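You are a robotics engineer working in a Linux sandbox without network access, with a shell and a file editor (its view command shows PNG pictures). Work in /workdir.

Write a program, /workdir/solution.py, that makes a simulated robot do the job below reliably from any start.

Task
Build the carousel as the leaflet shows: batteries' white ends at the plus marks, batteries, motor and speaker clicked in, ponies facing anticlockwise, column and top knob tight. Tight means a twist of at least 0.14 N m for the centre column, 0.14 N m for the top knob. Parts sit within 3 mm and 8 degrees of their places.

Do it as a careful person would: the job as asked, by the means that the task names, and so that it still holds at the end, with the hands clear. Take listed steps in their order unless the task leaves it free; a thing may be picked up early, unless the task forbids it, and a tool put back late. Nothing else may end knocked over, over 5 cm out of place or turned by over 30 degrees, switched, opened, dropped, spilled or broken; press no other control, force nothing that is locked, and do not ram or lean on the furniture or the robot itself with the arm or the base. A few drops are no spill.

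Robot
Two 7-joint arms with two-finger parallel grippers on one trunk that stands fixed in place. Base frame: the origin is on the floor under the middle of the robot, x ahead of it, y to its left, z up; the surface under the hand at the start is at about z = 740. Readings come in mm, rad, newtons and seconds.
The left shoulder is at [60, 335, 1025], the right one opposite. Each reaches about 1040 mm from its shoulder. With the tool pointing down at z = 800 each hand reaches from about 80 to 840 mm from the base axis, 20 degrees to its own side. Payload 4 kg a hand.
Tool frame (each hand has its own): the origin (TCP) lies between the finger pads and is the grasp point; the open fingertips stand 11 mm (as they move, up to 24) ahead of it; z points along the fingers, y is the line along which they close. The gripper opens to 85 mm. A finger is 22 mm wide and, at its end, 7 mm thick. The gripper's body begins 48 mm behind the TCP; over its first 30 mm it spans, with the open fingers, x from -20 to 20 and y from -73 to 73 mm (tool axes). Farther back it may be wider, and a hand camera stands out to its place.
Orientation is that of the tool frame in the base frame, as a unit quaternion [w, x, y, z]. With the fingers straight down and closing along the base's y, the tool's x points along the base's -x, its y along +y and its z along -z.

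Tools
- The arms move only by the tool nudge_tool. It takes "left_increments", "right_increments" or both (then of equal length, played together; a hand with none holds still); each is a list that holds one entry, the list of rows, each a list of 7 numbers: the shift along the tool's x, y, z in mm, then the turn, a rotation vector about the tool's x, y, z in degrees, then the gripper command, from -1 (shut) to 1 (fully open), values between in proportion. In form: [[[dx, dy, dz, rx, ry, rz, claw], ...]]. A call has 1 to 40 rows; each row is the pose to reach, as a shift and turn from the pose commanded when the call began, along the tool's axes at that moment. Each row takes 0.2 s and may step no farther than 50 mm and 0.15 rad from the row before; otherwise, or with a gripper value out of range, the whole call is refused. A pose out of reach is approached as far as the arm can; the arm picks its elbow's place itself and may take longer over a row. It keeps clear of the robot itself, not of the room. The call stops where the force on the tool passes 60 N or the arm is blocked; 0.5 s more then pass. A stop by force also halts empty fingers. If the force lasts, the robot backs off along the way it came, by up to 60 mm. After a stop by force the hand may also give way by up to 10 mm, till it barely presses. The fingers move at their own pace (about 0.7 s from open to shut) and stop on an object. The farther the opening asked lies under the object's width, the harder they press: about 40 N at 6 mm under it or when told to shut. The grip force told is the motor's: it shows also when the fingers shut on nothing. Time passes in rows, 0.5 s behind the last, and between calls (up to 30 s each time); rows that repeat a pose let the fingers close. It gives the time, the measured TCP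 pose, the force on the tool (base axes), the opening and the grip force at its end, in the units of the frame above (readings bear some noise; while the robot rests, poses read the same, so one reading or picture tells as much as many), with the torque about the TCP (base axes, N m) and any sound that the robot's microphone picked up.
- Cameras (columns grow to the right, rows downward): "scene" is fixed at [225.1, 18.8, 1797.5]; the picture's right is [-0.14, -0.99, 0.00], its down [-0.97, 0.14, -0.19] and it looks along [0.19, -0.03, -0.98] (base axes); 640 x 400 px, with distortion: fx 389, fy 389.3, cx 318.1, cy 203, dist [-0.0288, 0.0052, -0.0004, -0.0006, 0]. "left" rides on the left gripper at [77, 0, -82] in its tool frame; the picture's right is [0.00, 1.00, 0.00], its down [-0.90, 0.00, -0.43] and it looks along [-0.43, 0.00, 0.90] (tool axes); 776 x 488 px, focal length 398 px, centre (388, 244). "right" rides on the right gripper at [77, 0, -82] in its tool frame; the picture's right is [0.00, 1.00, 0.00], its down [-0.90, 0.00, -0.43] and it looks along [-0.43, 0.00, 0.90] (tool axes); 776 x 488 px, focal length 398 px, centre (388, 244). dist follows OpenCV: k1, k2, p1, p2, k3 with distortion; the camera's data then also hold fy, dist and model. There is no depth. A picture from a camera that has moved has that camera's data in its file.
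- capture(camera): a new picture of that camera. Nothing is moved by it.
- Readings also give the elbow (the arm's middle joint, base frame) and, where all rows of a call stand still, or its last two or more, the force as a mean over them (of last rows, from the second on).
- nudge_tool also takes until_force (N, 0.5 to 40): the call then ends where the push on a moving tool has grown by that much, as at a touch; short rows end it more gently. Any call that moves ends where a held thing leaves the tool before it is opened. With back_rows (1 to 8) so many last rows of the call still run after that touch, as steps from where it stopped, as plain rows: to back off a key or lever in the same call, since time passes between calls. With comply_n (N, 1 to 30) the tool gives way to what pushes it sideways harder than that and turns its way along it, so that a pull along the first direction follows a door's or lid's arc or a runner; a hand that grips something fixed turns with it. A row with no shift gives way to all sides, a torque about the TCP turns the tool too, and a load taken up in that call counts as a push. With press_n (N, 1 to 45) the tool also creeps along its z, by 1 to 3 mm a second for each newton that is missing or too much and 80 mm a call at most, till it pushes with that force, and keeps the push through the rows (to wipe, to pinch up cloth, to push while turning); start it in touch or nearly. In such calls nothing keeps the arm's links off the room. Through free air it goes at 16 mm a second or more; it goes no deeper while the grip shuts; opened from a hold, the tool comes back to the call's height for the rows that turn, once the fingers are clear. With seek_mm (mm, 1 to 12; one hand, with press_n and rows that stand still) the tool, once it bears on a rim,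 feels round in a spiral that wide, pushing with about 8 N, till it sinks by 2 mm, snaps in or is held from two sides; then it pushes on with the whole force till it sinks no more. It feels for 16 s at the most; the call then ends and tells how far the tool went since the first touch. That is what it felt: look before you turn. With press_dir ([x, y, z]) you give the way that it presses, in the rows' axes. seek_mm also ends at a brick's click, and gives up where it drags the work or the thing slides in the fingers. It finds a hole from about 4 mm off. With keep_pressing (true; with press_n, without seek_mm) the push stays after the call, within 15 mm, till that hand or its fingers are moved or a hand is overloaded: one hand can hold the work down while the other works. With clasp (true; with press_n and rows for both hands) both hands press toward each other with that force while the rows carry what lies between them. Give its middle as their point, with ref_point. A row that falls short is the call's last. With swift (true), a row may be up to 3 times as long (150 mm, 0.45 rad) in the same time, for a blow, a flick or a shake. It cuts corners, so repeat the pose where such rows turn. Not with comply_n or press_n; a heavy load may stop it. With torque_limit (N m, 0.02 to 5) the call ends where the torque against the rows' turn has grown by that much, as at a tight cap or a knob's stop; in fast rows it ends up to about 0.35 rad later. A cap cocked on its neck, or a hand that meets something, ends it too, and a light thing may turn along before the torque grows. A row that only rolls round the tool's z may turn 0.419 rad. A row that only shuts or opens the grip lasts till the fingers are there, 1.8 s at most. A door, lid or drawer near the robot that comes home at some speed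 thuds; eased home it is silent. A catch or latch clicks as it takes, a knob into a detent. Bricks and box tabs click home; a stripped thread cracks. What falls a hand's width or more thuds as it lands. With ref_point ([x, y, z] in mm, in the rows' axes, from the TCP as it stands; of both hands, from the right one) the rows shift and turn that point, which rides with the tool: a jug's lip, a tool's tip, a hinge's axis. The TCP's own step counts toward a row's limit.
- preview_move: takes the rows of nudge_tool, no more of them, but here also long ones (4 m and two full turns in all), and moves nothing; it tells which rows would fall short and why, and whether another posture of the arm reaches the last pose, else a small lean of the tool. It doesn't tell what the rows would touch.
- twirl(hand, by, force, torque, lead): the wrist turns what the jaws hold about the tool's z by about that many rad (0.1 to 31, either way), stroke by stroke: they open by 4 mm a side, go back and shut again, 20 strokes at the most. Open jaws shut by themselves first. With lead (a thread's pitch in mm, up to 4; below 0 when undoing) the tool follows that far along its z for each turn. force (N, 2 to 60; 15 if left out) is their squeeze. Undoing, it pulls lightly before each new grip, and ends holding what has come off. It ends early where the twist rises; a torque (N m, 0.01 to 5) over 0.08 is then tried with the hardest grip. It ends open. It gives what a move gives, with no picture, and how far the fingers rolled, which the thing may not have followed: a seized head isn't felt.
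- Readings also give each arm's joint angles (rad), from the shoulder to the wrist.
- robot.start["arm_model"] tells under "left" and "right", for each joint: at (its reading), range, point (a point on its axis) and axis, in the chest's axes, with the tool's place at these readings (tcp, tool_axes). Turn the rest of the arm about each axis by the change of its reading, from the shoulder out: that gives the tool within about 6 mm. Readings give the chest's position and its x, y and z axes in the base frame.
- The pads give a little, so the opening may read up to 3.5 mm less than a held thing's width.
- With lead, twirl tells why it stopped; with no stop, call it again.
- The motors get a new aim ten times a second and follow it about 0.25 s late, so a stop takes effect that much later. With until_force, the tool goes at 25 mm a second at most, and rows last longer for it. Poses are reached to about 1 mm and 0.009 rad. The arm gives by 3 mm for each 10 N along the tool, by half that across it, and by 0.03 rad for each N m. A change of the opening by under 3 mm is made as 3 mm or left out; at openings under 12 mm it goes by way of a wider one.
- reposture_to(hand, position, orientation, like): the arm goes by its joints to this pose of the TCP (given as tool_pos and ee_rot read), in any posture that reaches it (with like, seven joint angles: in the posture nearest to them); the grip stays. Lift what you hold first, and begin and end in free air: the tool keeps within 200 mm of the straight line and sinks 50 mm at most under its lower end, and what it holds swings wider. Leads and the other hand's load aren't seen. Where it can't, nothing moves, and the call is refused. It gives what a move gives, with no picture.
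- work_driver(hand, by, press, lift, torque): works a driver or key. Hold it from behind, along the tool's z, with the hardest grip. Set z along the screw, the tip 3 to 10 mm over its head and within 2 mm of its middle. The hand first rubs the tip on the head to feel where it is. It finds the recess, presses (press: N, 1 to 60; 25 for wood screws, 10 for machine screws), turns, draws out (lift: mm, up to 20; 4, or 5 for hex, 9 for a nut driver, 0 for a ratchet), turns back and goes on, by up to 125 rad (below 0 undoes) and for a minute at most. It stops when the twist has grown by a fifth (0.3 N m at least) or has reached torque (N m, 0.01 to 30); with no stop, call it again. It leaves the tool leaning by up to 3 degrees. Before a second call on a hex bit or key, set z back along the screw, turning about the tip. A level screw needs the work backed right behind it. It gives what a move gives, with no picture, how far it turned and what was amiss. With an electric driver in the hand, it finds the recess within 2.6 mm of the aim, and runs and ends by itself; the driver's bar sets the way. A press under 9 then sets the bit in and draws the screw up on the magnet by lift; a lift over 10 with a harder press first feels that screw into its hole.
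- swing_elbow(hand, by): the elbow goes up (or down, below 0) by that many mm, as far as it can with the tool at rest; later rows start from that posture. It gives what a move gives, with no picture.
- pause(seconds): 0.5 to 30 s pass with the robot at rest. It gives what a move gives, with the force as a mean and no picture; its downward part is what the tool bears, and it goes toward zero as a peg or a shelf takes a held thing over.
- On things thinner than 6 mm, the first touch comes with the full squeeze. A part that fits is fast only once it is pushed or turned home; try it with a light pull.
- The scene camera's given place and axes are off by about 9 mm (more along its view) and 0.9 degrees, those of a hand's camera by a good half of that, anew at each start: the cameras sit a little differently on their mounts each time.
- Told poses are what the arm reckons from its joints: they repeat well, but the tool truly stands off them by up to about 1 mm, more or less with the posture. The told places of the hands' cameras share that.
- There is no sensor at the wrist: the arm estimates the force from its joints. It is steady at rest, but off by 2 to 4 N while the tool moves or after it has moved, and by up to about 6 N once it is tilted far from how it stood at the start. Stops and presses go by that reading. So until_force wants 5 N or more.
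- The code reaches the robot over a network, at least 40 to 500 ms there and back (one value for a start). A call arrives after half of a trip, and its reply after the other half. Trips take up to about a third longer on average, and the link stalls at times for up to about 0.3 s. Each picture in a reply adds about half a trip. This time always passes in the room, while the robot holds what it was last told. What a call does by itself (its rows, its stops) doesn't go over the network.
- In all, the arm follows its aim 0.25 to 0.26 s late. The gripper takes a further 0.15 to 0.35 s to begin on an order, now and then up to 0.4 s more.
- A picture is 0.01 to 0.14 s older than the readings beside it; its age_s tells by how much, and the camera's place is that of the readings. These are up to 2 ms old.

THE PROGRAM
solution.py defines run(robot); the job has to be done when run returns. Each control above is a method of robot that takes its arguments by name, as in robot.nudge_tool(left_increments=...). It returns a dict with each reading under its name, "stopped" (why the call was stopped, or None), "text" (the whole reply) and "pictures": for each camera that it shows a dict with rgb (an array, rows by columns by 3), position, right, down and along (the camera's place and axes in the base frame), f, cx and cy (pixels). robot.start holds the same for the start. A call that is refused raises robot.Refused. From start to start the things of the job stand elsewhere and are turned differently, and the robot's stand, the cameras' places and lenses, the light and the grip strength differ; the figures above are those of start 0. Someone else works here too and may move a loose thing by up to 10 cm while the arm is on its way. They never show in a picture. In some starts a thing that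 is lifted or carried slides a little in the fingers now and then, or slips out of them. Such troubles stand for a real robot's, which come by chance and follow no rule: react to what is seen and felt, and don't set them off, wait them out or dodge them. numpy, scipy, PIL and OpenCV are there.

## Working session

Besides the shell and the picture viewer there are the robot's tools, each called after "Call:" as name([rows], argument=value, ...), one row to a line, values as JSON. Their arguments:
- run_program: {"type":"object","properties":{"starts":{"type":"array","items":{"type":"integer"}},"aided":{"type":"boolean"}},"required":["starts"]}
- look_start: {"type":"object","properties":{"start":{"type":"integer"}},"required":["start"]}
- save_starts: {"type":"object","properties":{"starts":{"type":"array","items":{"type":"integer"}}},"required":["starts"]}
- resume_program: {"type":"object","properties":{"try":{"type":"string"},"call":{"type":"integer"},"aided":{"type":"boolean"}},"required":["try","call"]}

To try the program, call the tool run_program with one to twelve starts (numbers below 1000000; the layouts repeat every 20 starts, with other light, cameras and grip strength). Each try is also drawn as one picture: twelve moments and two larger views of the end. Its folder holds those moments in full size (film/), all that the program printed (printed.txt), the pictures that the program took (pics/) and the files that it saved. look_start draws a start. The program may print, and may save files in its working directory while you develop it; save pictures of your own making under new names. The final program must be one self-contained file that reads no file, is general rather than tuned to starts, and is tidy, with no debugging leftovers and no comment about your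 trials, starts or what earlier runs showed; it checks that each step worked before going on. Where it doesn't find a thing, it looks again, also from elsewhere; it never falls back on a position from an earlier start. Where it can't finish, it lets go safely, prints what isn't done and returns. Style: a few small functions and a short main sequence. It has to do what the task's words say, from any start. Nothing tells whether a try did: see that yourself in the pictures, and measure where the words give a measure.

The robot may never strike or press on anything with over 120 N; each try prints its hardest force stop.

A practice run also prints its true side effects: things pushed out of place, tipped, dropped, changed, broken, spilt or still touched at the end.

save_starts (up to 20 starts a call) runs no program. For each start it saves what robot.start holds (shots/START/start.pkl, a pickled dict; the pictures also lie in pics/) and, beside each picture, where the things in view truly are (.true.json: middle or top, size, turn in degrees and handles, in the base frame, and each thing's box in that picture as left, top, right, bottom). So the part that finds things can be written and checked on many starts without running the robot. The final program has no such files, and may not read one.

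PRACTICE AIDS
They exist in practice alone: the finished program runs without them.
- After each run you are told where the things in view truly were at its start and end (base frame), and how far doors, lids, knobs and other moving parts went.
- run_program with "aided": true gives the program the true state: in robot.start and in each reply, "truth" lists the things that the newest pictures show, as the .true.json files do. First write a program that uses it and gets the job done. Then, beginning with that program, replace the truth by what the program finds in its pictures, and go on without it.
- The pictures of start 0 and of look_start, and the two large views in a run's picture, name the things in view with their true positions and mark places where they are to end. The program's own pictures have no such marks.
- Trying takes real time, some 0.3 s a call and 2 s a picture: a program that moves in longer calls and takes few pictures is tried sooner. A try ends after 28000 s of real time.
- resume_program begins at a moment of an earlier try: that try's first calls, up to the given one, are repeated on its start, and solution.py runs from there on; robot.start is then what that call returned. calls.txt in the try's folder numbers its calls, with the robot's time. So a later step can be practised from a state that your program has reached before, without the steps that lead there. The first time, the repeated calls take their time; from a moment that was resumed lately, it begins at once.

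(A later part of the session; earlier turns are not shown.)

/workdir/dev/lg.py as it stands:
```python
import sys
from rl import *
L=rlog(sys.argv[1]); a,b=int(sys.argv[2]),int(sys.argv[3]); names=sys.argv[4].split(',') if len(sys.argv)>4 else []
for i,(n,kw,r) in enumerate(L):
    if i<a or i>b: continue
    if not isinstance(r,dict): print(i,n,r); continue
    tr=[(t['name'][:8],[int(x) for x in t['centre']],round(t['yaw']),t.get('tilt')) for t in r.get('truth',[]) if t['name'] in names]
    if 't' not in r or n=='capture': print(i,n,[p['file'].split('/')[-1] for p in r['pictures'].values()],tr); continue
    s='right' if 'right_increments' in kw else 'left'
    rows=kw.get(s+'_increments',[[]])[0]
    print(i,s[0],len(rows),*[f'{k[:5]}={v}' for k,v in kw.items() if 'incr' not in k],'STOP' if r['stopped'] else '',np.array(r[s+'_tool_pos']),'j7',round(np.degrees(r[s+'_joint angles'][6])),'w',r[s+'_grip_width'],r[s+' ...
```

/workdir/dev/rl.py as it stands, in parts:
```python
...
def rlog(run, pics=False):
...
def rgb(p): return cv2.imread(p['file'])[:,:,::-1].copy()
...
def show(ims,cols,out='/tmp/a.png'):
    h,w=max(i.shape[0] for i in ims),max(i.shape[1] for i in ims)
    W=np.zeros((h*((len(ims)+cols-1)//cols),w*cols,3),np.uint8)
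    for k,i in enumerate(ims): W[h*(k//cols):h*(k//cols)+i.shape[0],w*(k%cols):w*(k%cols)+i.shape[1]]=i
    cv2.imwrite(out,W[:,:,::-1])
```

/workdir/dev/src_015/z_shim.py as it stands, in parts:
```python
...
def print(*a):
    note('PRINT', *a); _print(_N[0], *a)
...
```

```bash
cd /workdir/dev; python lg.py 020_start7 116 126 'crown gear' | cut -c1-220; grep -n "stroke\|>" ../runs/020_start7/notes.txt | cut -c1-200 | head -70
```

```text
116 l 2  [595.8  90.1 861.6] j7 -30 w 70.3 0.1 F [1.0, 0.8, -0.1] M 0.07 ('crown ge', [404, -225, 748], 62, 0)
117 l 17  [ 371.5  560.1 1031.4] j7 2 w 70.3 0.1 F [-0.4, 0.0, -0.2] M 0.13 ('crown ge', [404, -225, 748], 62, 0)
118 r 13  [ 402.5 -226.1  824.9] j7 17 w 70.3 0.0 F [1.4, 0.3, 1.1] M 0.07 ('crown ge', [404, -225, 748], 62, 0)
119 capture ['142_right.png'] [('crown ge', [404, -225, 748], 62, 0)]
120 r 1  [ 402.6 -226.5  825. ] j7 17 w 32.4 0.1 F [1.5, 0.7, 0.8] M 0.01 ('crown ge', [404, -225, 748], 62, 0)
121 r 4  [ 403.9 -226.7  784.5] j7 13 w 31.9 0.0 F [0.9, 1.3, 1.2] M 0.06 ('crown ge', [434, -151, 748], 62, 0)
122 r 4 until=10  [ 404.4 -225.5  771.7] j7 12 w 32.4 0.0 F [0.9, 0.8, 0.2] M 0.0 ('crown ge', [434, -151, 748], 62, 0)
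123 r 1  [ 404.2 -225.8  771.5] j7 13 w 0.0 23.4 F [0.7, 0.9, -0.1] M 0.21 ('crown ge', [434, -151, 748], 62, 0)
124 r 1  [ 404.2 -225.8  771.5] j7 13 w 12.7 0.2 F [0.8, 0.8, 0.0] M 0.21 ('crown ge', [434, -151, 748], 62, 0)
125 r 1  [ 404.2 -226.2  794.8] j7 13 w 12.7 0.0 F [1.2, 0.6, -0.2] M -0.1 ('crown ge', [434, -151, 748], 62, 0)
126 r 14  [ 370.3 -559.7 1030.1] j7 6 w 12.7 0.1 F [1.0, 0.9, 0.9] M 0.15 ('crown ge', [434, -151, 748], 62, 0)
10:  53    > heard: snap
20:  71    > heard: snap
29:  90    > heard: snap
38: 111    > heard: snap
66: 199 stroke 4.59 [ 876.4  -129.85] 876.80 twist 0.00
67: 202    > stopped in row 6 (right hand): the torque grew by the amount asked; the commanded pose is now the measured one
68: 204 stroke 145.18 [875.6  107.24] 876.43 twist 0.03
69: 208 stroke 107.32 [ 875.5  -130.07] 876.32 twist 0.04
70: 211    > stopped in row 6 (right hand): the torque grew by the amount asked; the commanded pose is now the measured one
71: 213 stroke 145.11 [874.5  106.43] 875.66 twist 0.03
72: 217 stroke 106.50 [ 875.2  -130.31] 875.55 twist 0.09
73: 221 stroke 144.84 [874.8  129.85] 874.90 twist 0.03
74: 224    > stopped in row 5 (right hand): the torque grew by the amount asked; the commanded pose is now the measured one
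75: 226 stroke 129.85 [875.8  105.57] 874.86 twist 0.02
76: 230 stroke 105.66 [ 874.5  -130.08] 874.79 twist 0.00
77: 234 stroke 144.81 [ 873.5  -129.95] 874.13 twist 0.02
78: 237    > stopped in row 32 (right hand): the torque grew by the amount asked; the commanded pose is now the measured one
79: 239 stroke 145.08 [872.4  -95.64] 873.37 twist 0.42
151: 399 stroke 26.03 [ 932.1  -129.98] 932.70 twist 0.01
152: 402    > stopped in row 20 (right hand): the torque grew by the amount asked; the commanded pose is now the measured one
153: 404 stroke 144.90 [931.6  -11.45] 932.27 twist 0.03
154: 407    > stopped in row 5 (right hand): the torque grew by the amount asked; the commanded pose is now the measured one
155: 409 stroke -11.43 [931.9  -31.98] 931.83 twist 0.02
156: 413 stroke -31.90 [ 931.5  -129.92] 931.78 twist -0.13
157: 417 stroke 145.29 [ 930.6  -129.99] 931.50 twist 0.02
158: 421 stroke 144.87 [ 930.1  -129.92] 930.74 twist -0.02
159: 425 stroke 144.75 [ 928.9  -129.59] 929.98 twist 0.01
160: 429 stroke 145.25 [ 928.8  -130.09] 929.21 twist 0.08
161: 433 stroke 144.88 [929.   130.04] 928.45 twist 0.02
162: 437 stroke 130.04 [ 928.3  -130.05] 928.41 twist 0.01
163: 441 stroke 145.07 [ 926.8  -130.06] 927.68 twist -0.01
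164: 444    > stopped in row 13 (right hand): the torque grew by the amount asked; the commanded pose is now the measured one
165: 446 stroke 144.88 [926.3  45.9] 926.92 twist 0.14
166: 450 stroke 45.46 [926.2   30.98] 926.64 twist 0.11
167: 454 stroke 30.47 [926.7   15.84] 926.60 twist 0.11
168: 458 stroke 15.43 [926.4    1.08] 926.56 twist 0.23
```

```bash
cd /workdir/dev; python lg.py 020_start6 95 117 'battery,carousel base' | cut -c1-260; cat t_cal.py; cat rl.py
```

```text
95 l 16  [681.8 120.  801. ] j7 -9 w 14.0 32.0 F [-0.4, -0.5, 0.3] M 0.05 ('carousel', [682, 76, 768], 80, 0) ('battery', [688, 119, 780], 80, 1) ('battery', [674, 34, 755], 81, 0)
96 capture ['115_left.png'] [('carousel', [682, 76, 768], 80, 0), ('battery', [688, 119, 780], 80, 1), ('battery', [674, 34, 755], 81, 0)]
97 l 3  [683.7 119.6 791.6] j7 -9 w 14.0 31.8 F [-0.1, 0.8, -0.1] M 0.01 ('carousel', [682, 76, 768], 80, 0) ('battery', [690, 119, 770], 80, 1) ('battery', [674, 34, 755], 81, 0)
98 l 9 until=6 STOP [683.  119.4 784.8] j7 -9 w 14.0 31.8 F [0.8, 0.4, -1.1] M 0.11 ('carousel', [682, 76, 768], 80, 0) ('battery', [689, 119, 764], 81, 7) ('battery', [674, 34, 755], 81, 0)
99 l 1  [683.4 119.4 799.4] j7 -9 w 14.0 31.7 F [0.5, -1.0, -0.6] M 0.08 ('carousel', [682, 76, 768], 80, 0) ('battery', [689, 118, 779], 81, 7) ('battery', [674, 34, 755], 81, 0)
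100 l 4  [683.6 119.2 804.3] j7 -10 w 14.0 31.9 F [0.2, -0.1, -0.7] M 0.08 ('carousel', [682, 76, 768], 80, 0) ('battery', [690, 118, 783], 81, 7) ('battery', [674, 34, 755], 81, 0)
101 capture ['120_left.png'] [('carousel', [682, 76, 768], 80, 0), ('battery', [690, 118, 783], 81, 7), ('battery', [674, 34, 755], 81, 0)]
102 l 3  [684.  120.  791.5] j7 -9 w 14.0 31.8 F [0.0, -0.2, 1.4] M 0.06 ('carousel', [682, 76, 768], 80, 0) ('battery', [690, 119, 771], 81, 7) ('battery', [674, 34, 755], 81, 0)
103 l 8 until=6 STOP [682.8 119.9 782.4] j7 -9 w 14.0 31.5 F [-0.2, 1.1, 1.2] M 0.24 ('carousel', [681, 76, 768], 80, 0) ('battery', [689, 119, 761], 81, 7) ('battery', [674, 34, 755], 81, 0)
104 l 13 until=24  [683.6 118.9 778. ] j7 -9 w 13.7 32.2 F [-8.4, 3.0, 19.8] M 0.2 ('carousel', [682, 76, 768], 80, 0) ('battery', [689, 118, 759], 81, 13) ('battery', [675, 33, 755], 81, 0)
105 l 1  [683.9 118.8 777.9] j7 -10 w 13.7 32.6 F [-2.5, 1.3, 2.1] M 0.06 ('carousel', [682, 76, 768], 80, 0) ('battery', [689, 118, 759], 81, 13) ('battery', [675, 33, 755], 81, 0)
106 l 1  [684.3 118.2 778. ] j7 -10 w 18.4 0.1 F [-0.8, -0.9, 1.0] M 0.21 ('carousel', [682, 76, 768], 80, 0) ('battery', [689, 118, 759], 81, 13) ('battery', [675, 33, 755], 81, 0)
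107 l 2  [684.5 118.3 797.4] j7 -10 w 18.4 0.1 F [-0.7, 0.5, -0.6] M 0.03 ('carousel', [682, 76, 768], 80, 0) ('battery', [689, 118, 759], 81, 13) ('battery', [675, 33, 755], 81, 0)
108 l 1  [684.4 118.4 797. ] j7 -10 w 0.0 26.1 F [-0.7, 0.3, -0.5] M 0.09 ('carousel', [682, 76, 768], 80, 0) ('battery', [689, 118, 759], 81, 13) ('battery', [675, 33, 755], 81, 0)
109 l 18 until=25 STOP [683.8 118.5 789.7] j7 -10 w 0.0 22.0 F [-1.1, 0.5, 2.4] M 0.18 ('carousel', [682, 76, 768], 80, 0) ('battery', [690, 118, 759], 81, 13) ('battery', [675, 33, 755], 81, 0)
110 l 1  [683.8 118.7 795.7] j7 -10 w 0.0 26.2 F [0.4, 0.0, 0.2] M 0.06 ('carousel', [682, 76, 768], 80, 0) ('battery', [690, 118, 759], 81, 13) ('battery', [675, 33, 755], 80, 0)
111 l 1  [683.8 118.4 796.5] j7 -10 w 0.0 25.8 F [0.3, -0.5, 0.6] M 0.07 ('carousel', [682, 76, 768], 80, 0) ('battery', [690, 118, 759], 81, 13) ('battery', [675, 33, 755], 80, 0)
112 l 21 until=32 STOP [684.3 118.5 789.7] j7 -10 w 0.0 22.1 F [-1.4, 0.6, 2.3] M 0.09 ('carousel', [683, 75, 768], 80, 0) ('battery', [690, 118, 759], 81, 14) ('battery', [675, 33, 755], 80, 0)
113 l 1  [684.1 118.5 795.1] j7 -10 w 0.0 26.0 F [0.9, 0.1, -0.6] M 0.16 ('carousel', [683, 75, 768], 80, 0) ('battery', [690, 118, 759], 81, 14) ('battery', [675, 33, 755], 80, 0)
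114 l 1  [684.1 118.4 794.8] j7 -10 w 0.0 26.3 F [0.8, 0.2, -0.6] M 0.17 ('carousel', [683, 75, 768], 80, 0) ('battery', [690, 118, 759], 81, 14) ('battery', [675, 33, 755], 80, 0)
115 l 24 until=39 STOP [684.4 118.7 789.7] j7 -10 w 0.0 21.9 F [-1.8, -0.1, 3.6] M 0.13 ('carousel', [684, 75, 768], 80, 0) ('battery', [691, 117, 759], 81, 14) ('battery', [676, 33, 755], 80, 0)
116 l 1  [682.9 119.  794.1] j7 -9 w 0.0 25.7 F [0.0, 0.6, -0.4] M 0.03 ('carousel', [684, 75, 768], 80, 0) ('battery', [691, 117, 759], 81, 14) ('battery', [676, 33, 755], 80, 0)
117 l 1  [682.8 119.1 794. ] j7 -9 w 12.8 0.1 F [-0.1, 0.5, -0.4] M 0.04 ('carousel', [684, 75, 768], 80, 0) ('battery', [691, 117, 759], 81, 14) ('battery', [676, 33, 755], 80, 0)
# replays survey + calibration of a recorded run with the present code
from rl import *
import sys,types,time
run_=sys.argv[1]; L=rlog(run_)
os.makedirs('/tmp/fake',exist_ok=True); os.chdir('/tmp/fake')
exec(open('/workdir/solution.py').read())
class Fake:
    Refused=Exception
    def __init__(s): s.start=L[0][2]; s.i=0
    def capture(s,camera):
        s.i=next(i for i in range(s.i+1,len(L)) if L[i][0]=='capture'); r=L[s.i][2]; p=r['pictures'][camera]; p['rgb']=rgb(p); return r
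b=Bench(Fake()); b.travel=lambda *a:None
t=time.time(); b.survey(); _print(time.time()-t); _print(open('notes.txt').read())
for t in b.things: _print(t.kind.name,t.pose[:3,3],round(yaw_of(t.pose)),b.ground(t.pose))
import pickle, glob, numpy as np, cv2, os
np.set_printoptions(precision=2,suppress=True,linewidth=200)
def rlog(run, pics=False):
    L=[]; f=open(f'/workdir/runs/{run}/log.pkl','rb')
    while True:
        try: L.append(pickle.load(f))
        except EOFError: break
    files=sorted(glob.glob(f'/workdir/runs/{run}/pics/*.png'),key=lambda f:int(f.split('/')[-1].split('_')[0]))
    rest=[x for x in files if '/000_' not in x]
    for i,(n,kw,r) in enumerate(L):
        if not isinstance(r,dict): continue
        for c,p in r['pictures'].items():
            p['file']=f'/workdir/runs/{run}/pics/000_{c}.png' if i==0 else (rest.pop(0) if rest else None)
            if pics: p['rgb']=rgb(p)
    return L
def rgb(p): return cv2.imread(p['file'])[:,:,::-1].copy()
def extra(r): return [l for l in r['text'].split('\n') if not l.startswith(('t:','left_','right_','chest')) and 'allow a turn' not in l] if isinstance(r,dict) else r
def show(ims,cols,out='/tmp/a.png'):
    h,w=max(i.shape[0] for i in ims),max(i.shape[1] for i in ims)
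    W=np.zeros((h*((len(ims)+cols-1)//cols),w*cols,3),np.uint8)
    for k,i in enumerate(ims): W[h*(k//cols):h*(k//cols)+i.shape[0],w*(k%cols):w*(k%cols)+i.shape[1]]=i
    cv2.imwrite(out,W[:,:,::-1])
```

```bash
cd /workdir/dev; cat vn.py; S=420 python vn.py 020_start6 '^ *(88|96|101) '
```

```text
# vn.py run [regex] : crops of the noted fits
from tv import *
import re
KINDS={k.name:k for k in globals().values() if isinstance(k,Kind)}
def notes(run):
    f=open(f'/workdir/runs/{run}/notes.pkl','rb'); N=[]
    while True:
        try: N.append(pickle.load(f))
        except EOFError: return N
def getview(L,n):
    text,i,mount,mat,width,kind,T=n; p=list(L[i][2]['pictures'].values())[0]; p=dict(p,rgb=rgb(p))
    return View(types.SimpleNamespace(mount=mount,mat=mat,width=width),p)
if __name__=='__main__':
    ims=[]; size=int(os.environ.get('S',250))
    for run in sys.argv[1].split(','):
        L=rlog(run)
        for n in notes(run):
            if re.search(sys.argv[2] if len(sys.argv)>2 else '',n[0]):
                ims.append(label(crop(getview(L,n),KINDS[n[5]],n[6],os.environ.get('W','edges'),size),n[0][:30]))
    show(ims[:36],1500//size)
```

View /tmp/a.png

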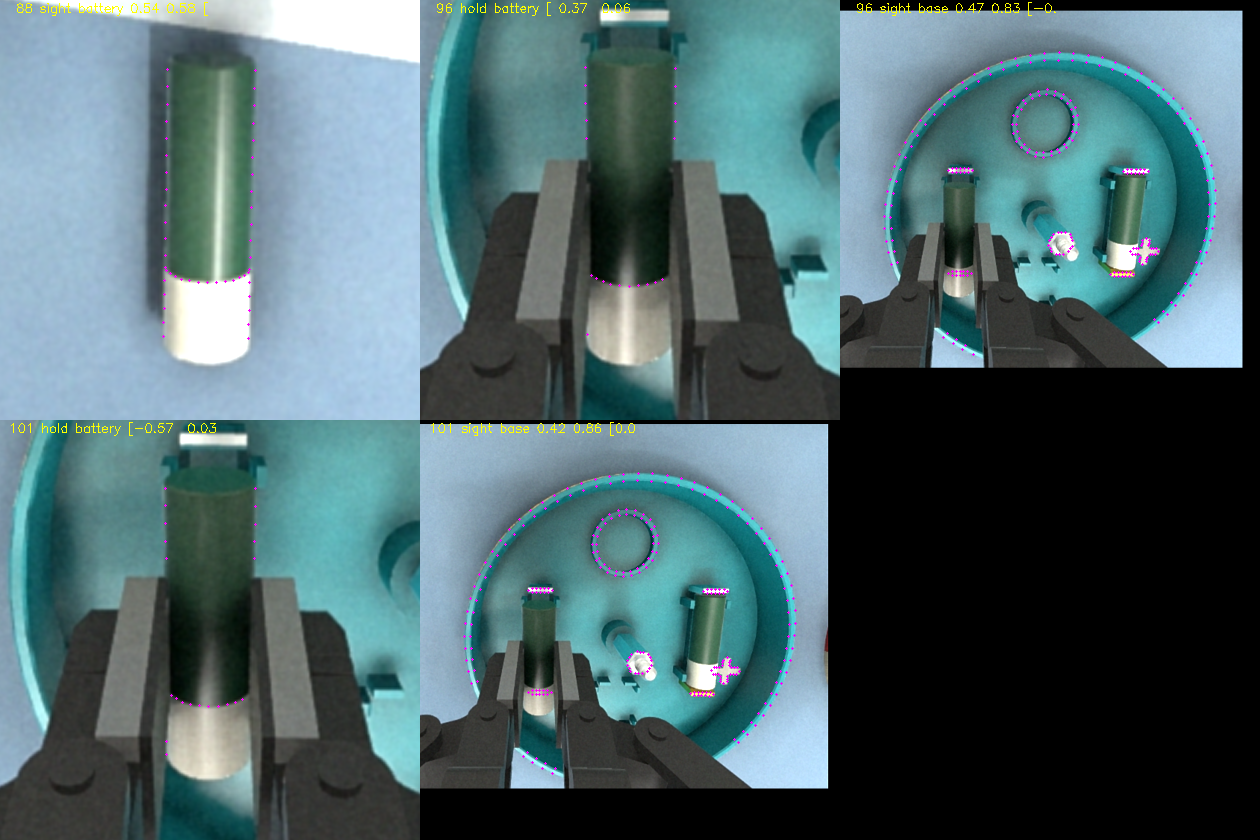

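```bash
cd /workdir/dev; cat > slides.py <<'E'
# changes of the true pose of a held thing against the tool, and jumps of loose things
import sys
from rl import *
from scipy.spatial.transform import Rotation as R
for run in sys.argv[1:]:
    L=rlog(run); prev=None
    for i,(n,kw,r) in enumerate(L):
        if not isinstance(r,dict) or n!='nudge_tool' or 'truth' not in r: continue
        s='right' if 'right_increments' in kw else 'left'
        if r[s+'_grasp_force']<10 or r[s+'_grip_width']<3: 
            if prev and r[s+'_grip_width']<3: print(run,i,'SLIP',prev[0],'from',prev[3],'to',r[s+'_tool_pos'],[(t['centre'],t['yaw'],t.get('tilt')) for t in r['truth'] if t['name']==prev[0]])
            prev=None; continue
        M=R.from_quat(np.roll(r[s+'_ee_rot'],-1)).as_matrix(); p=np.array(r[s+'_tool_pos'])
        tip=p+M[:,2]*24
        t=min(r['truth'],key=lambda t:np.linalg.norm((np.array(t['centre'])-tip)*(1,1,0.15)))
        if np.linalg.norm((np.array(t['centre'])-tip)[:2])>25: prev=None; continue
        rel=(np.array(t['centre'])-p)@M; dy=(t['yaw']-np.degrees(np.arctan2(M[1,0],M[0,0])))%360
        if prev and prev[0]==t['name'] and len(kw)==1 and (np.linalg.norm(rel-prev[1])>1.9 or abs((dy-prev[2]+180)%360-180)>2.5 or abs(t.get('tilt',0)-prev[4])>1.5):
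            print(run,i,t['name'],prev[1].round(1),'->',rel.round(1),'yaw',round(prev[2]),round(dy),'tilt',prev[4],t.get('tilt'))
        prev=(t['name'],rel,dy,p,t.get('tilt',0))
E
python slides.py $(cd ../runs; ls -d 020_* 016_* 015_* 014_* 2>/dev/null) 2>&1 | cut -c1-250; python - <<'E'
from rl import *
L=rlog('020_start6')
for t in L[0][2]['truth']: print(t) if t['name'] in('battery','carousel motor','speaker','collar','top knob','centre column','crown gear') else 0
print([t for t in L[0][2]['truth'] if t['name']=='pony'][0])
E
```

```text
014_start3 35 centre column [-0.1 -0.6 24.8] -> [ 0.8 -0.4 24.6] yaw 167 171 tilt 0 0
015_start1 219 centre column [-0.1  0.4 24.4] -> [-1.3  0.7 24.1] yaw 275 286 tilt 0 0
015_start1 234 pony [-2.6 -0.2 51.5] -> [-0.7 -0.5 51.3] yaw 74 74 tilt 0 1
015_start1 252 pony [ 0.2  0.5 50.2] -> [-1.6 -0.6 50.1] yaw 254 254 tilt 0 1
015_start3 198 centre column [-0.1  0.5 25.2] -> [-1.7  1.  24.8] yaw 360 11 tilt 0 0
016_start1 198 centre column [-1.3  0.2 19.9] -> [-2.4  0.4 19.4] yaw 15 30 tilt 0 0
016_start1 203 centre column [-1.3 -0.1 20. ] -> [-0.  -0.3 19.7] yaw 158 171 tilt 0 0
016_start1 208 centre column [-0.9  0.3 19.9] -> [ 1.   0.1 19.7] yaw 170 185 tilt 0 0
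016_start1 213 centre column [-1.9 -0.1 19.2] -> [-0.2 -0.3 18.8] yaw 159 174 tilt 0 0
016_start3 378 collar [ 0.2  0.  63.2] -> [ 1.  -0.6 52.3] yaw 207 207 tilt 0 0
016_start3 381 collar [ 0.8  0.1 37.1] -> [ 0.7  0.3 37. ] yaw 234 249 tilt 0 0
016_start3 390 collar [-0.3 -1.1 35.8] -> [-0.7 -1.2 35.7] yaw 84 99 tilt 0 0
016_start3 395 collar [-1.2 -0.8 31.7] -> [-1.3 -0.9 31.6] yaw 81 96 tilt 0 0
016_start3 400 collar [-0.3 -0.9 31.1] -> [-0.5 -0.9 31. ] yaw 80 96 tilt 0 0
016_start3 429 collar [-0.7  0.9 30.9] -> [-1.8  0.8 30.1] yaw 256 270 tilt 0 0
016_start3 434 collar [ 0.  -1.2 25.9] -> [ 0.6 -1.1 26. ] yaw 85 100 tilt 0 0
016_start3 439 collar [ 0.5 -0.8 25.5] -> [ 0.9 -1.  24.4] yaw 71 85 tilt 0 0
016_start3 444 collar [ 0.4 -0.8 26.5] -> [ 1.8 -1.  26.3] yaw 77 92 tilt 0 0
016_start3 449 collar [-0.5 -0.7 25.8] -> [-0.  -0.9 24.9] yaw 77 92 tilt 0 0
016_start3 454 collar [ 0.  -0.8 26.2] -> [ 1.7 -1.1 26.2] yaw 82 96 tilt 0 0
016_start3 459 collar [ 0.1 -0.3 24.9] -> [ 1.3 -0.6 24.3] yaw 85 99 tilt 0 0
016_start3 464 collar [ 1.5 -0.3 26.6] -> [ 3.1 -0.5 25.7] yaw 92 106 tilt 0 0
016_start3 469 collar [ 3.3 -0.3 26.4] -> [ 4.7 -0.6 25.9] yaw 91 106 tilt 0 0
016_start3 474 collar [ 2.4 -0.2 24.8] -> [ 3.3 -0.5 24.2] yaw 90 104 tilt 0 0
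016_start3 479 collar [ 2.8 -0.6 26.3] -> [ 3.7 -0.8 25.7] yaw 91 105 tilt 0 0
016_start3 484 collar [ 3.6 -0.5 25.9] -> [ 4.8 -0.8 25.1] yaw 94 108 tilt 0 0
016_start3 489 collar [ 3.5 -0.6 26.1] -> [ 4.1  0.1 24.9] yaw 99 114 tilt 0 0
020_start0 337 SLIP pony from [341.   20.1 837.4] to [341.3, 19.8, 859.9] [([510.0, -27.0, 816.0], -126.0, 0), ([342.0, 86.0, 787.0], -90.0, 0), ([341.0, 15.0, 787.0], -90.0, 8), ([603.0, -37.0, 816.0], 115.0, 0), ([559.0, -5.0, 816.0], 174.0, 0), ([
020_start2 50 SLIP battery from [ 531.7 -288.4  789.4] to [532.3, -287.5, 837.7] [([438.0, 69.0, 747.0], 85.0, 0), ([528.0, -280.0, 747.0], 173.0, 92)]
020_start2 84 battery [ 1.1 -0.1 20.9] -> [-1.1 -1.  21.3] yaw 90 91 tilt 105 105
020_start2 104 battery [-0.4  0.7 21.9] -> [-2.4 -1.2 22.8] yaw 270 271 tilt 1 1
020_start2 109 battery [-1.9 -1.1 21.9] -> [-3.3 -1.2 20.4] yaw 270 270 tilt 2 4
020_start2 239 pony [ 0.6 -0.4 49.9] -> [-1.5 -1.4 50.5] yaw 106 105 tilt 0 0
020_start2 309 pony [-1.7  0.2 50.8] -> [-1.8  0.1 51. ] yaw 269 269 tilt 0 4
020_start2 310 pony [-1.8  0.1 51. ] -> [ 0.7 -0.8 49.7] yaw 269 263 tilt 4 0
020_start2 327 pony [ 3.4 -0.2 50.9] -> [ 4.  -0.7 50.7] yaw 89 91 tilt 0 7
020_start2 328 pony [ 4.  -0.7 50.7] -> [ 0.4 -0.7 53.6] yaw 91 81 tilt 7 2
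020_start2 347 striped canopy [-2.1 -1.3 34. ] -> [-2.4 -1.1 35.6] yaw 180 175 tilt 0 0
020_start2 384 collar [-2.2  0.8 56.6] -> [-1.9 -2.  45.6] yaw 143 143 tilt 0 0
020_start4 90 speaker [ 1.  -0.3 24.9] -> [ 1.2 -0.9 25. ] yaw 250 250 tilt 0 2
020_start4 156 turntable [ 0.3 -0.3 23.7] -> [ 1.  -0.3 23.3] yaw 226 226 tilt 0 2
020_start4 278 pony [-0.4 -1.  49.7] -> [ 0.2  0.9 50.1] yaw 271 270 tilt 0 0
020_start4 296 pony [-0.6  0.7 49.7] -> [-1.3 -1.2 50. ] yaw 106 106 tilt 0 0
020_start4 357 collar [ 1.2 -2.1 58.1] -> [ 0.  -1.8 46.1] yaw 132 132 tilt 0 0
020_start5 55 battery [-0.7  0.3 18.4] -> [-0.8  0.5 17.5] yaw 90 90 tilt 3 5
020_start7 251 pony [-0.3  0.7 51.4] -> [-0.   0.4 51. ] yaw 271 272 tilt 0 5
020_start7 252 pony [-0.   0.4 51. ] -> [-1.4  0.3 51.1] yaw 272 271 tilt 5 0
020_start7 396 collar [ 1.1  0.1 55.6] -> [ 2.4  0.1 44.9] yaw 87 87 tilt 0 0
{'name': 'crown gear', 'centre': [651.0, -342.0, 748.0], 'size': [49.0, 49.0, 15.0], 'yaw': -159.0, 'tilt': 0, 'foot_top_z': [740.0, 755.0]}
{'name': 'collar', 'centre': [819.0, -197.0, 744.0], 'size': [20.0, 20.0, 8.0], 'yaw': -30.0, 'tilt': 0, 'foot_top_z': [740.0, 748.0]}
{'name': 'battery', 'centre': [508.0, -292.0, 747.0], 'size': [14.0, 50.0, 14.0], 'yaw': 8.0, 'tilt': 0, 'foot_top_z': [740.0, 754.0]}
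{'name': 'battery', 'centre': [490.0, 80.0, 747.0], 'size': [14.0, 50.0, 14.0], 'yaw': 35.0, 'tilt': 0, 'foot_top_z': [740.0, 754.0]}
{'name': 'carousel motor', 'centre': [477.0, 164.0, 747.0], 'size': [20.0, 37.0, 15.0], 'yaw': -113.0, 'tilt': 0, 'foot_top_z': [740.0, 755.0]}
{'name': 'speaker', 'centre': [621.0, 272.0, 746.0], 'size': [28.0, 28.0, 12.0], 'yaw': 167.0, 'tilt': 0, 'foot_top_z': [740.0, 752.0]}
{'name': 'centre column', 'centre': [639.0, -281.0, 801.0], 'size': [22.0, 22.0, 123.0], 'yaw': -91.0, 'tilt': 0, 'foot_top_z': [740.0, 863.0]}
{'name': 'pony', 'centre': [501.0, 386.0, 787.0], 'size': [48.0, 12.0, 84.0], 'yaw': -112.0, 'tilt': 0, 'foot_top_z': [745.0, 829.0]}
```

```bash
cd /workdir/dev; python t_cal.py 020_start6; cat tv.py; cat t_det.py
```

```text
67.63081955909729
   0 calib right canopy [-2.28 -0.29  5.82  0.32  0.2  -0.  ] 0.97
   0 calib left base [ 0.79 -0.72 -2.36 -0.76 -0.51 -0.31] 0.91
   0 missing ['turntable', 'pony']
   0 missing ['turntable', 'pony']

base [681.05  76.78 740.  ] 170 740.0
canopy [ 650.34 -116.63  740.  ] 59 740.0
pony [497.02 241.77 745.  ] -107 745.0
pony [524.8  305.64 745.  ] -110 745.0
pony [549.13 366.4  745.  ] -108 745.0
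pony [503.56 385.33 745.  ] -110 745.0
pony [479.38 324.8  745.  ] -108 745.0
centre column [ 642.81 -282.58  740.  ] 0 740.0
crown gear [ 650.26 -343.76  740.  ] 14 740.0
battery [ 510.43 -293.    740.  ] 98 740.0
battery [489.16  79.91 740.  ] 127 740.0
speaker [621.28 272.27 740.  ] 0 740.0
top knob [ 439.29 -125.45  740.  ] 0 740.0
collar [ 822.84 -195.32  740.  ] 0 740.0
motor [483.87 160.11 740.  ] 158 740.0
leaflet [828.62 145.98 740.  ] 2 740.0
cell rest [507.   -44.75 740.  ] 90 744.0
pony stand [503.21 318.21 740.  ] 68 745.0
from rl import *
import json, time, sys, types
for f in ('a_geom','b_models','c_vision'): exec(open(f'/workdir/dev/src/{f}.py').read())
NAMES={'carousel base':('base',90),'crown gear':('crown gear',0),'turntable':('turntable',0),'pony':('pony',0),'striped canopy':('canopy',0),'collar':('collar',0),'battery':('battery',90),'carousel motor':('motor',-90),'speaker':('speaker',0),'centre column':('centre column',0),'top knob':('top knob',0)}
def tpose(t):
    n,o=NAMES[t['name']]; T=pose(t['centre'][0],t['centre'][1],t['foot_top_z'][0],t['yaw']+o)
    return n,(T@pose(-6.45) if n=='motor' else T)
def views_of(run):
    L=rlog(run); arms={s:types.SimpleNamespace(side=s,mount=np.eye(4),width=85,mat=None) for s in ('left','right')}; V=[]; truth=[]
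    for i,(n,kw,r) in enumerate(L):
        if not isinstance(r,dict): continue
        for s in arms:
            if s+'_grip_width' in r: arms[s].width=r[s+'_grip_width']
        for t in r.get('truth',[]):
            if t['name'] in NAMES:
                k,T=tpose(t)
                if not any(k==k2 and apart(T,T2)<3 for k2,T2 in truth): truth.append((k,T))
        if n=='capture' and kw['camera']!='scene':
            p=r['pictures'][kw['camera']]; p['rgb']=rgb(p); v=View(arms[kw['camera']],p); v.i=i; V.append(v)
    for s,a in arms.items(): a.mat=mat_colour([v for v in V if v.arm is a][:6])
    return V,truth,arms
def crop(v,kind,T,what='spots',size=220,E=None):
    P=v.project(apply(T,np.vstack(kind.solids))); c=(P.min(0)+P.max(0))/2; half=(P.max(0)-P.min(0)).max()*0.62+4; sc=size/2/half
    im=cv2.warpAffine(v.rgb,np.array([[sc,0,-(c[0]-half)*sc],[0,sc,-(c[1]-half)*sc]]),(size,size),flags=cv2.INTER_CUBIC); im=np.clip(im*1.2,0,255).astype(np.uint8)
    groups=kind.spots if what=='spots' else [('e',kind.edges)] if what=='edges' else []
    for col,S in groups:
        S=moved(S,T)
        if what=='spots': Q=v.project(S[:,:3])[v.faces(T[:3,3],S[:,6:9])]
        else: Q=outline(v,S)[0]; Q=Q[v.faces(S[:,:3],S[:,6:9])&(v.clear[v.cells(Q)]>0)]
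        for q in Q: cv2.circle(im,tuple(int(round(u)) for u in (q-c+half)*sc),1,(0,255,0) if col.startswith('not') else (255,0,255),-1)
    return im
def label(im,t): cv2.putText(im,t,(2,12),0,0.42,(255,255,0),1); return im
from tv import *
kinds=[k for k in PARTS if len(sys.argv)<3 or k.name.split()[-1] in sys.argv[2:]]
stat={k.name:dict(best=[],false=[],groups=[],feat={},t=0,err=[]) for k in kinds}; ims=[]
for s in eval(sys.argv[1]):
    V,truth,arms=views_of(s if isinstance(s,str) else f'009_start{s}')
    V=[v for v in V if v.tool[2,3]>1000][:12]
    for k in kinds:
        S=stat[k.name]; t0=time.time(); hits=[(sc*on_table(v,k,T),T,v) for v in V for sc,T in detect(v,k,v.camera[:2,3],420,745 if k is PONY else 740)]; S['t']+=time.time()-t0
        tr=[T for n,T in truth if n==k.name]
        for T0 in tr:
            h=[x for x in hits if apart(x[1],T0)<16]
            if not h: S['best'].append((0,None)); print('missed',s,k.name,T0[:2,3]); continue
            sc,T,v=max(h,key=lambda x:x[0]); S['best'].append((sc,label(crop(v,k,T,size=150),f'{s} {sc:.2f}')))
            p=k.period; S['err'].append(abs((yaw_of(T)-yaw_of(T0)+p/2)%p-p/2) if p else 0)
            pl=np.array([[*T[:3,3],yaw_of(T)]]); S['groups'].append([spot_match(v,c,g,pl)[0][0] for c,g in k.spots])
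            for j,(c,g) in enumerate(k.spots):
                g=moved(g,T); g=g[v.faces(T[:3,3],g[:,6:9])]
                if not c.startswith('not'): S['feat'].setdefault((j,c),[]).append(v.maps['features'][v.cells(v.project(g[:,:3]))])
        f=[x for x in hits if all(apart(x[1],T0)>=16 for T0 in tr)]
        if f and len(tr)==k.count: sc,T,v=max(f,key=lambda x:x[0]); S['false'].append((sc,label(crop(v,k,T,size=150),f'F {s} {sc:.2f}')))
for k in kinds:
    S=stat[k.name]; b=sorted(S['best'],key=lambda x:x[0]); f=sorted(S['false'],key=lambda x:-x[0])
    print(k.name,'t%.0f'%S['t'],'true',np.array([x[0] for x in b[:4]]),'false',np.array([x[0] for x in f[:3]]),'groups',np.mean(S['groups'],0),'yawerr',np.sort(S['err'])[-2:])
    if os.environ.get('F'):
      for key,F in S['feat'].items():
        F=np.vstack(F); q=np.percentile(F,[16,50,84],axis=0); print('    ',key,q[1],(q[2]-q[0])/2)
    Z=np.zeros((150,150,3),np.uint8); ims+=([x[1] for x in b if x[1] is not None]+[Z]*3)[:3]+([x[1] for x in f]+[Z]*2)[:2]
show(ims,10)
```

```bash
cd /workdir/dev; F=1 python t_det.py "['020_start6']" turntable pony; cp /tmp/a.png /tmp/b.png; python - <<'E'
from rl import *
L=rlog('020_start6')
ims=[rgb(list(r['pictures'].values())[0]) for n,kw,r in L if n=='capture'][:4]
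show(ims,2)
E
grep -n "pony\|canopy" ../runs/020_start2/notes.txt | grep "hold\|insert" | cut -c1-140
```

```text
turntable t1 true [0.45] false [0.42] groups [0.39 0.57 1.   1.   0.99 0.61] yawerr [0.77]
     (0, 'cream') [ 0.18 -0.19  0.4 ] [0.01 0.06 0.02]
     (1, 'cream') [ 0.17 -0.25  0.38] [0.01 0.07 0.03]
     (3, 'red') [ 1.16 -0.26 -0.32] [0.1  0.02 0.08]
     (4, 'red') [ 1.02 -0.29 -0.38] [0.07 0.02 0.1 ]
     (5, 'cream') [ 0.17 -0.23  0.38] [0.03 0.04 0.03]
pony t1 true [0.55 0.61 0.64 0.65] false [0.36] groups [0.96 0.63 0.98 0.64 0.74 0.95] yawerr [4.17 8.12]
     (0, 'yellow') [ 0.43 -0.92 -0.44] [0.01 0.1  0.08]
     (1, 'blue|yellow') [-0.02  0.24 -0.44] [0.24 0.25 0.21]
     (3, 'white') [ 0.18 -0.16  0.4 ] [0.01 0.03 0.06]
     (4, 'white') [ 0.18 -0.18  0.2 ] [0.01 0.02 0.2 ]
     (5, 'brown') [ 0.54 -0.44 -0.65] [0.03 0.03 0.06]
80: 240 hold pony [ 1.49  0.68 -0.    0.19 -0.67 -1.52] 0.80
82: 242 insert pony (0, 0) [0.96 0.36 0.33] False z 34.33
88: 259 hold pony [-0.54  0.18 -0.02  0.04  0.71  0.12] 0.75
90: 261 insert pony (0, 0) [ 0.68  0.14 -0.08] False z 33.93
96: 276 hold pony [-0.52  0.28 -0.02 -0.08  1.08  0.37] 0.76
98: 278 insert pony (0, 0) [ 0.44 -0.33  0.43] False z 34.43
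104: 294 hold pony [ 0.35  1.19 -0.02  0.44 -1.22  0.55] 0.81
106: 296 insert pony (0, 0) [ 1.23  0.66 -0.76] False z 33.24
112: 311 hold pony [ 1.22  0.86 -0.01  0.1  -0.46  6.64] 0.80
114: 313 insert pony (0, 0) [ 0.65  0.25 -0.18] False z 33.82
120: 329 hold pony [ 1.58  0.52  0.03  0.31 -3.85  6.48] 0.84
122: 331 insert pony (0, 0) [ 0.94 -0.29  1.  ] False z 35.00
129: 349 hold canopy [ 0.08  0.8   0.56  0.05 -0.81  5.05] 0.83
130: 351 insert canopy (0, 0) [ 0.72  0.22 -0.05] False z 111.95
```

View /tmp/a.png

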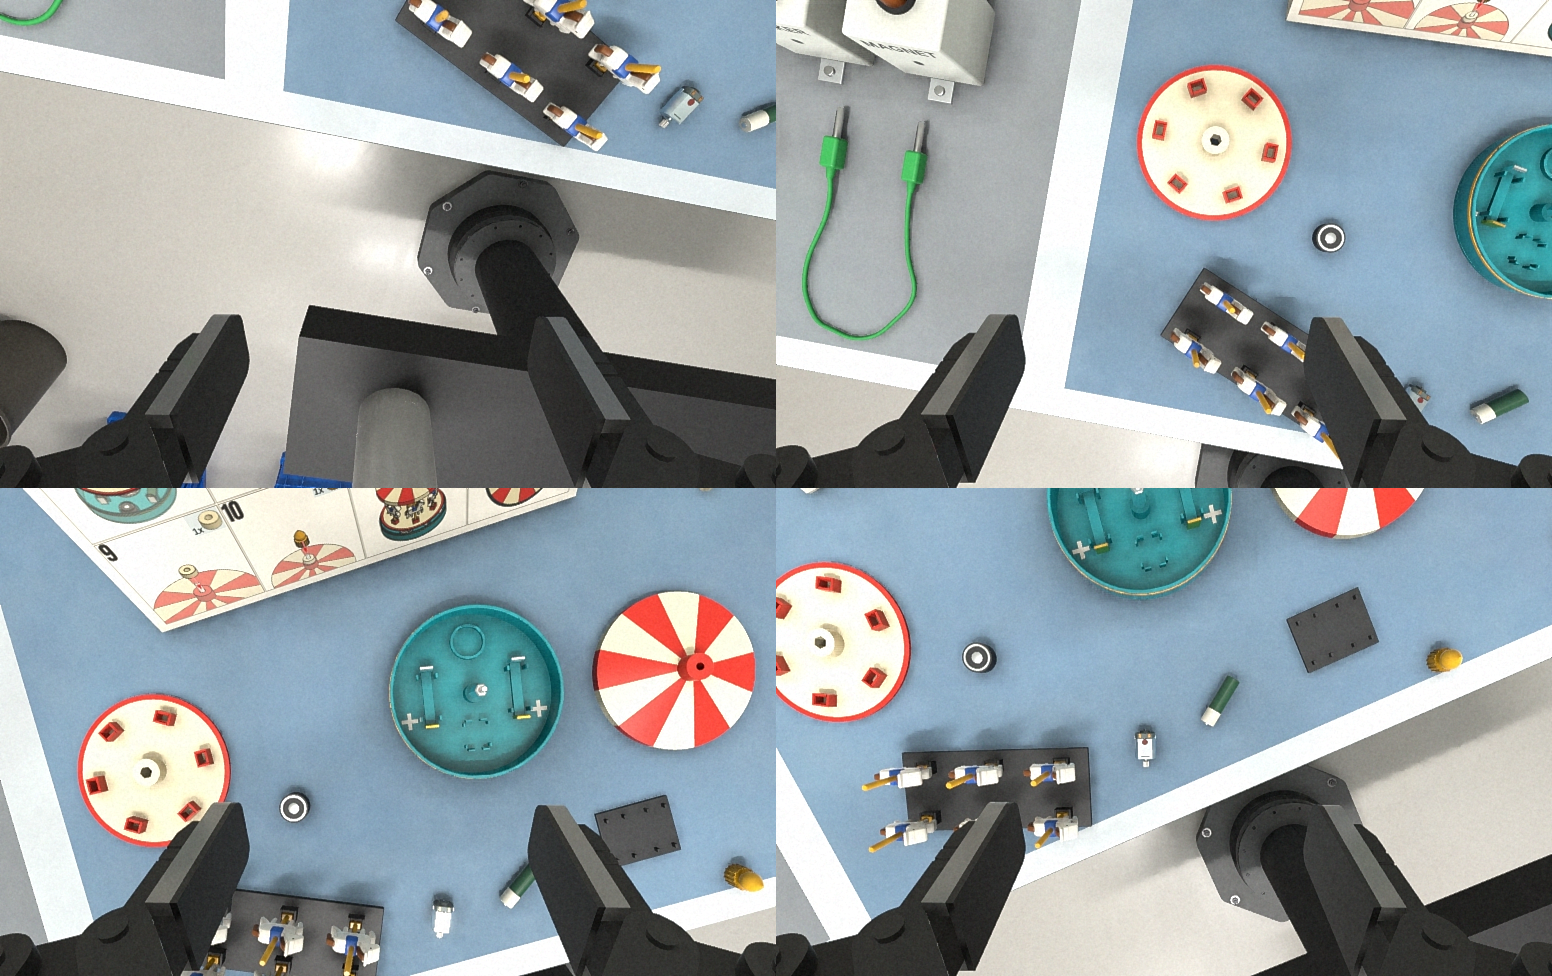

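```bash
cd /workdir/dev; S=480 python vn.py 020_start6,020_start5,020_start4 '^ *(86|61|79|59|60|77|78) confirm'
```

```text
(no output)
```

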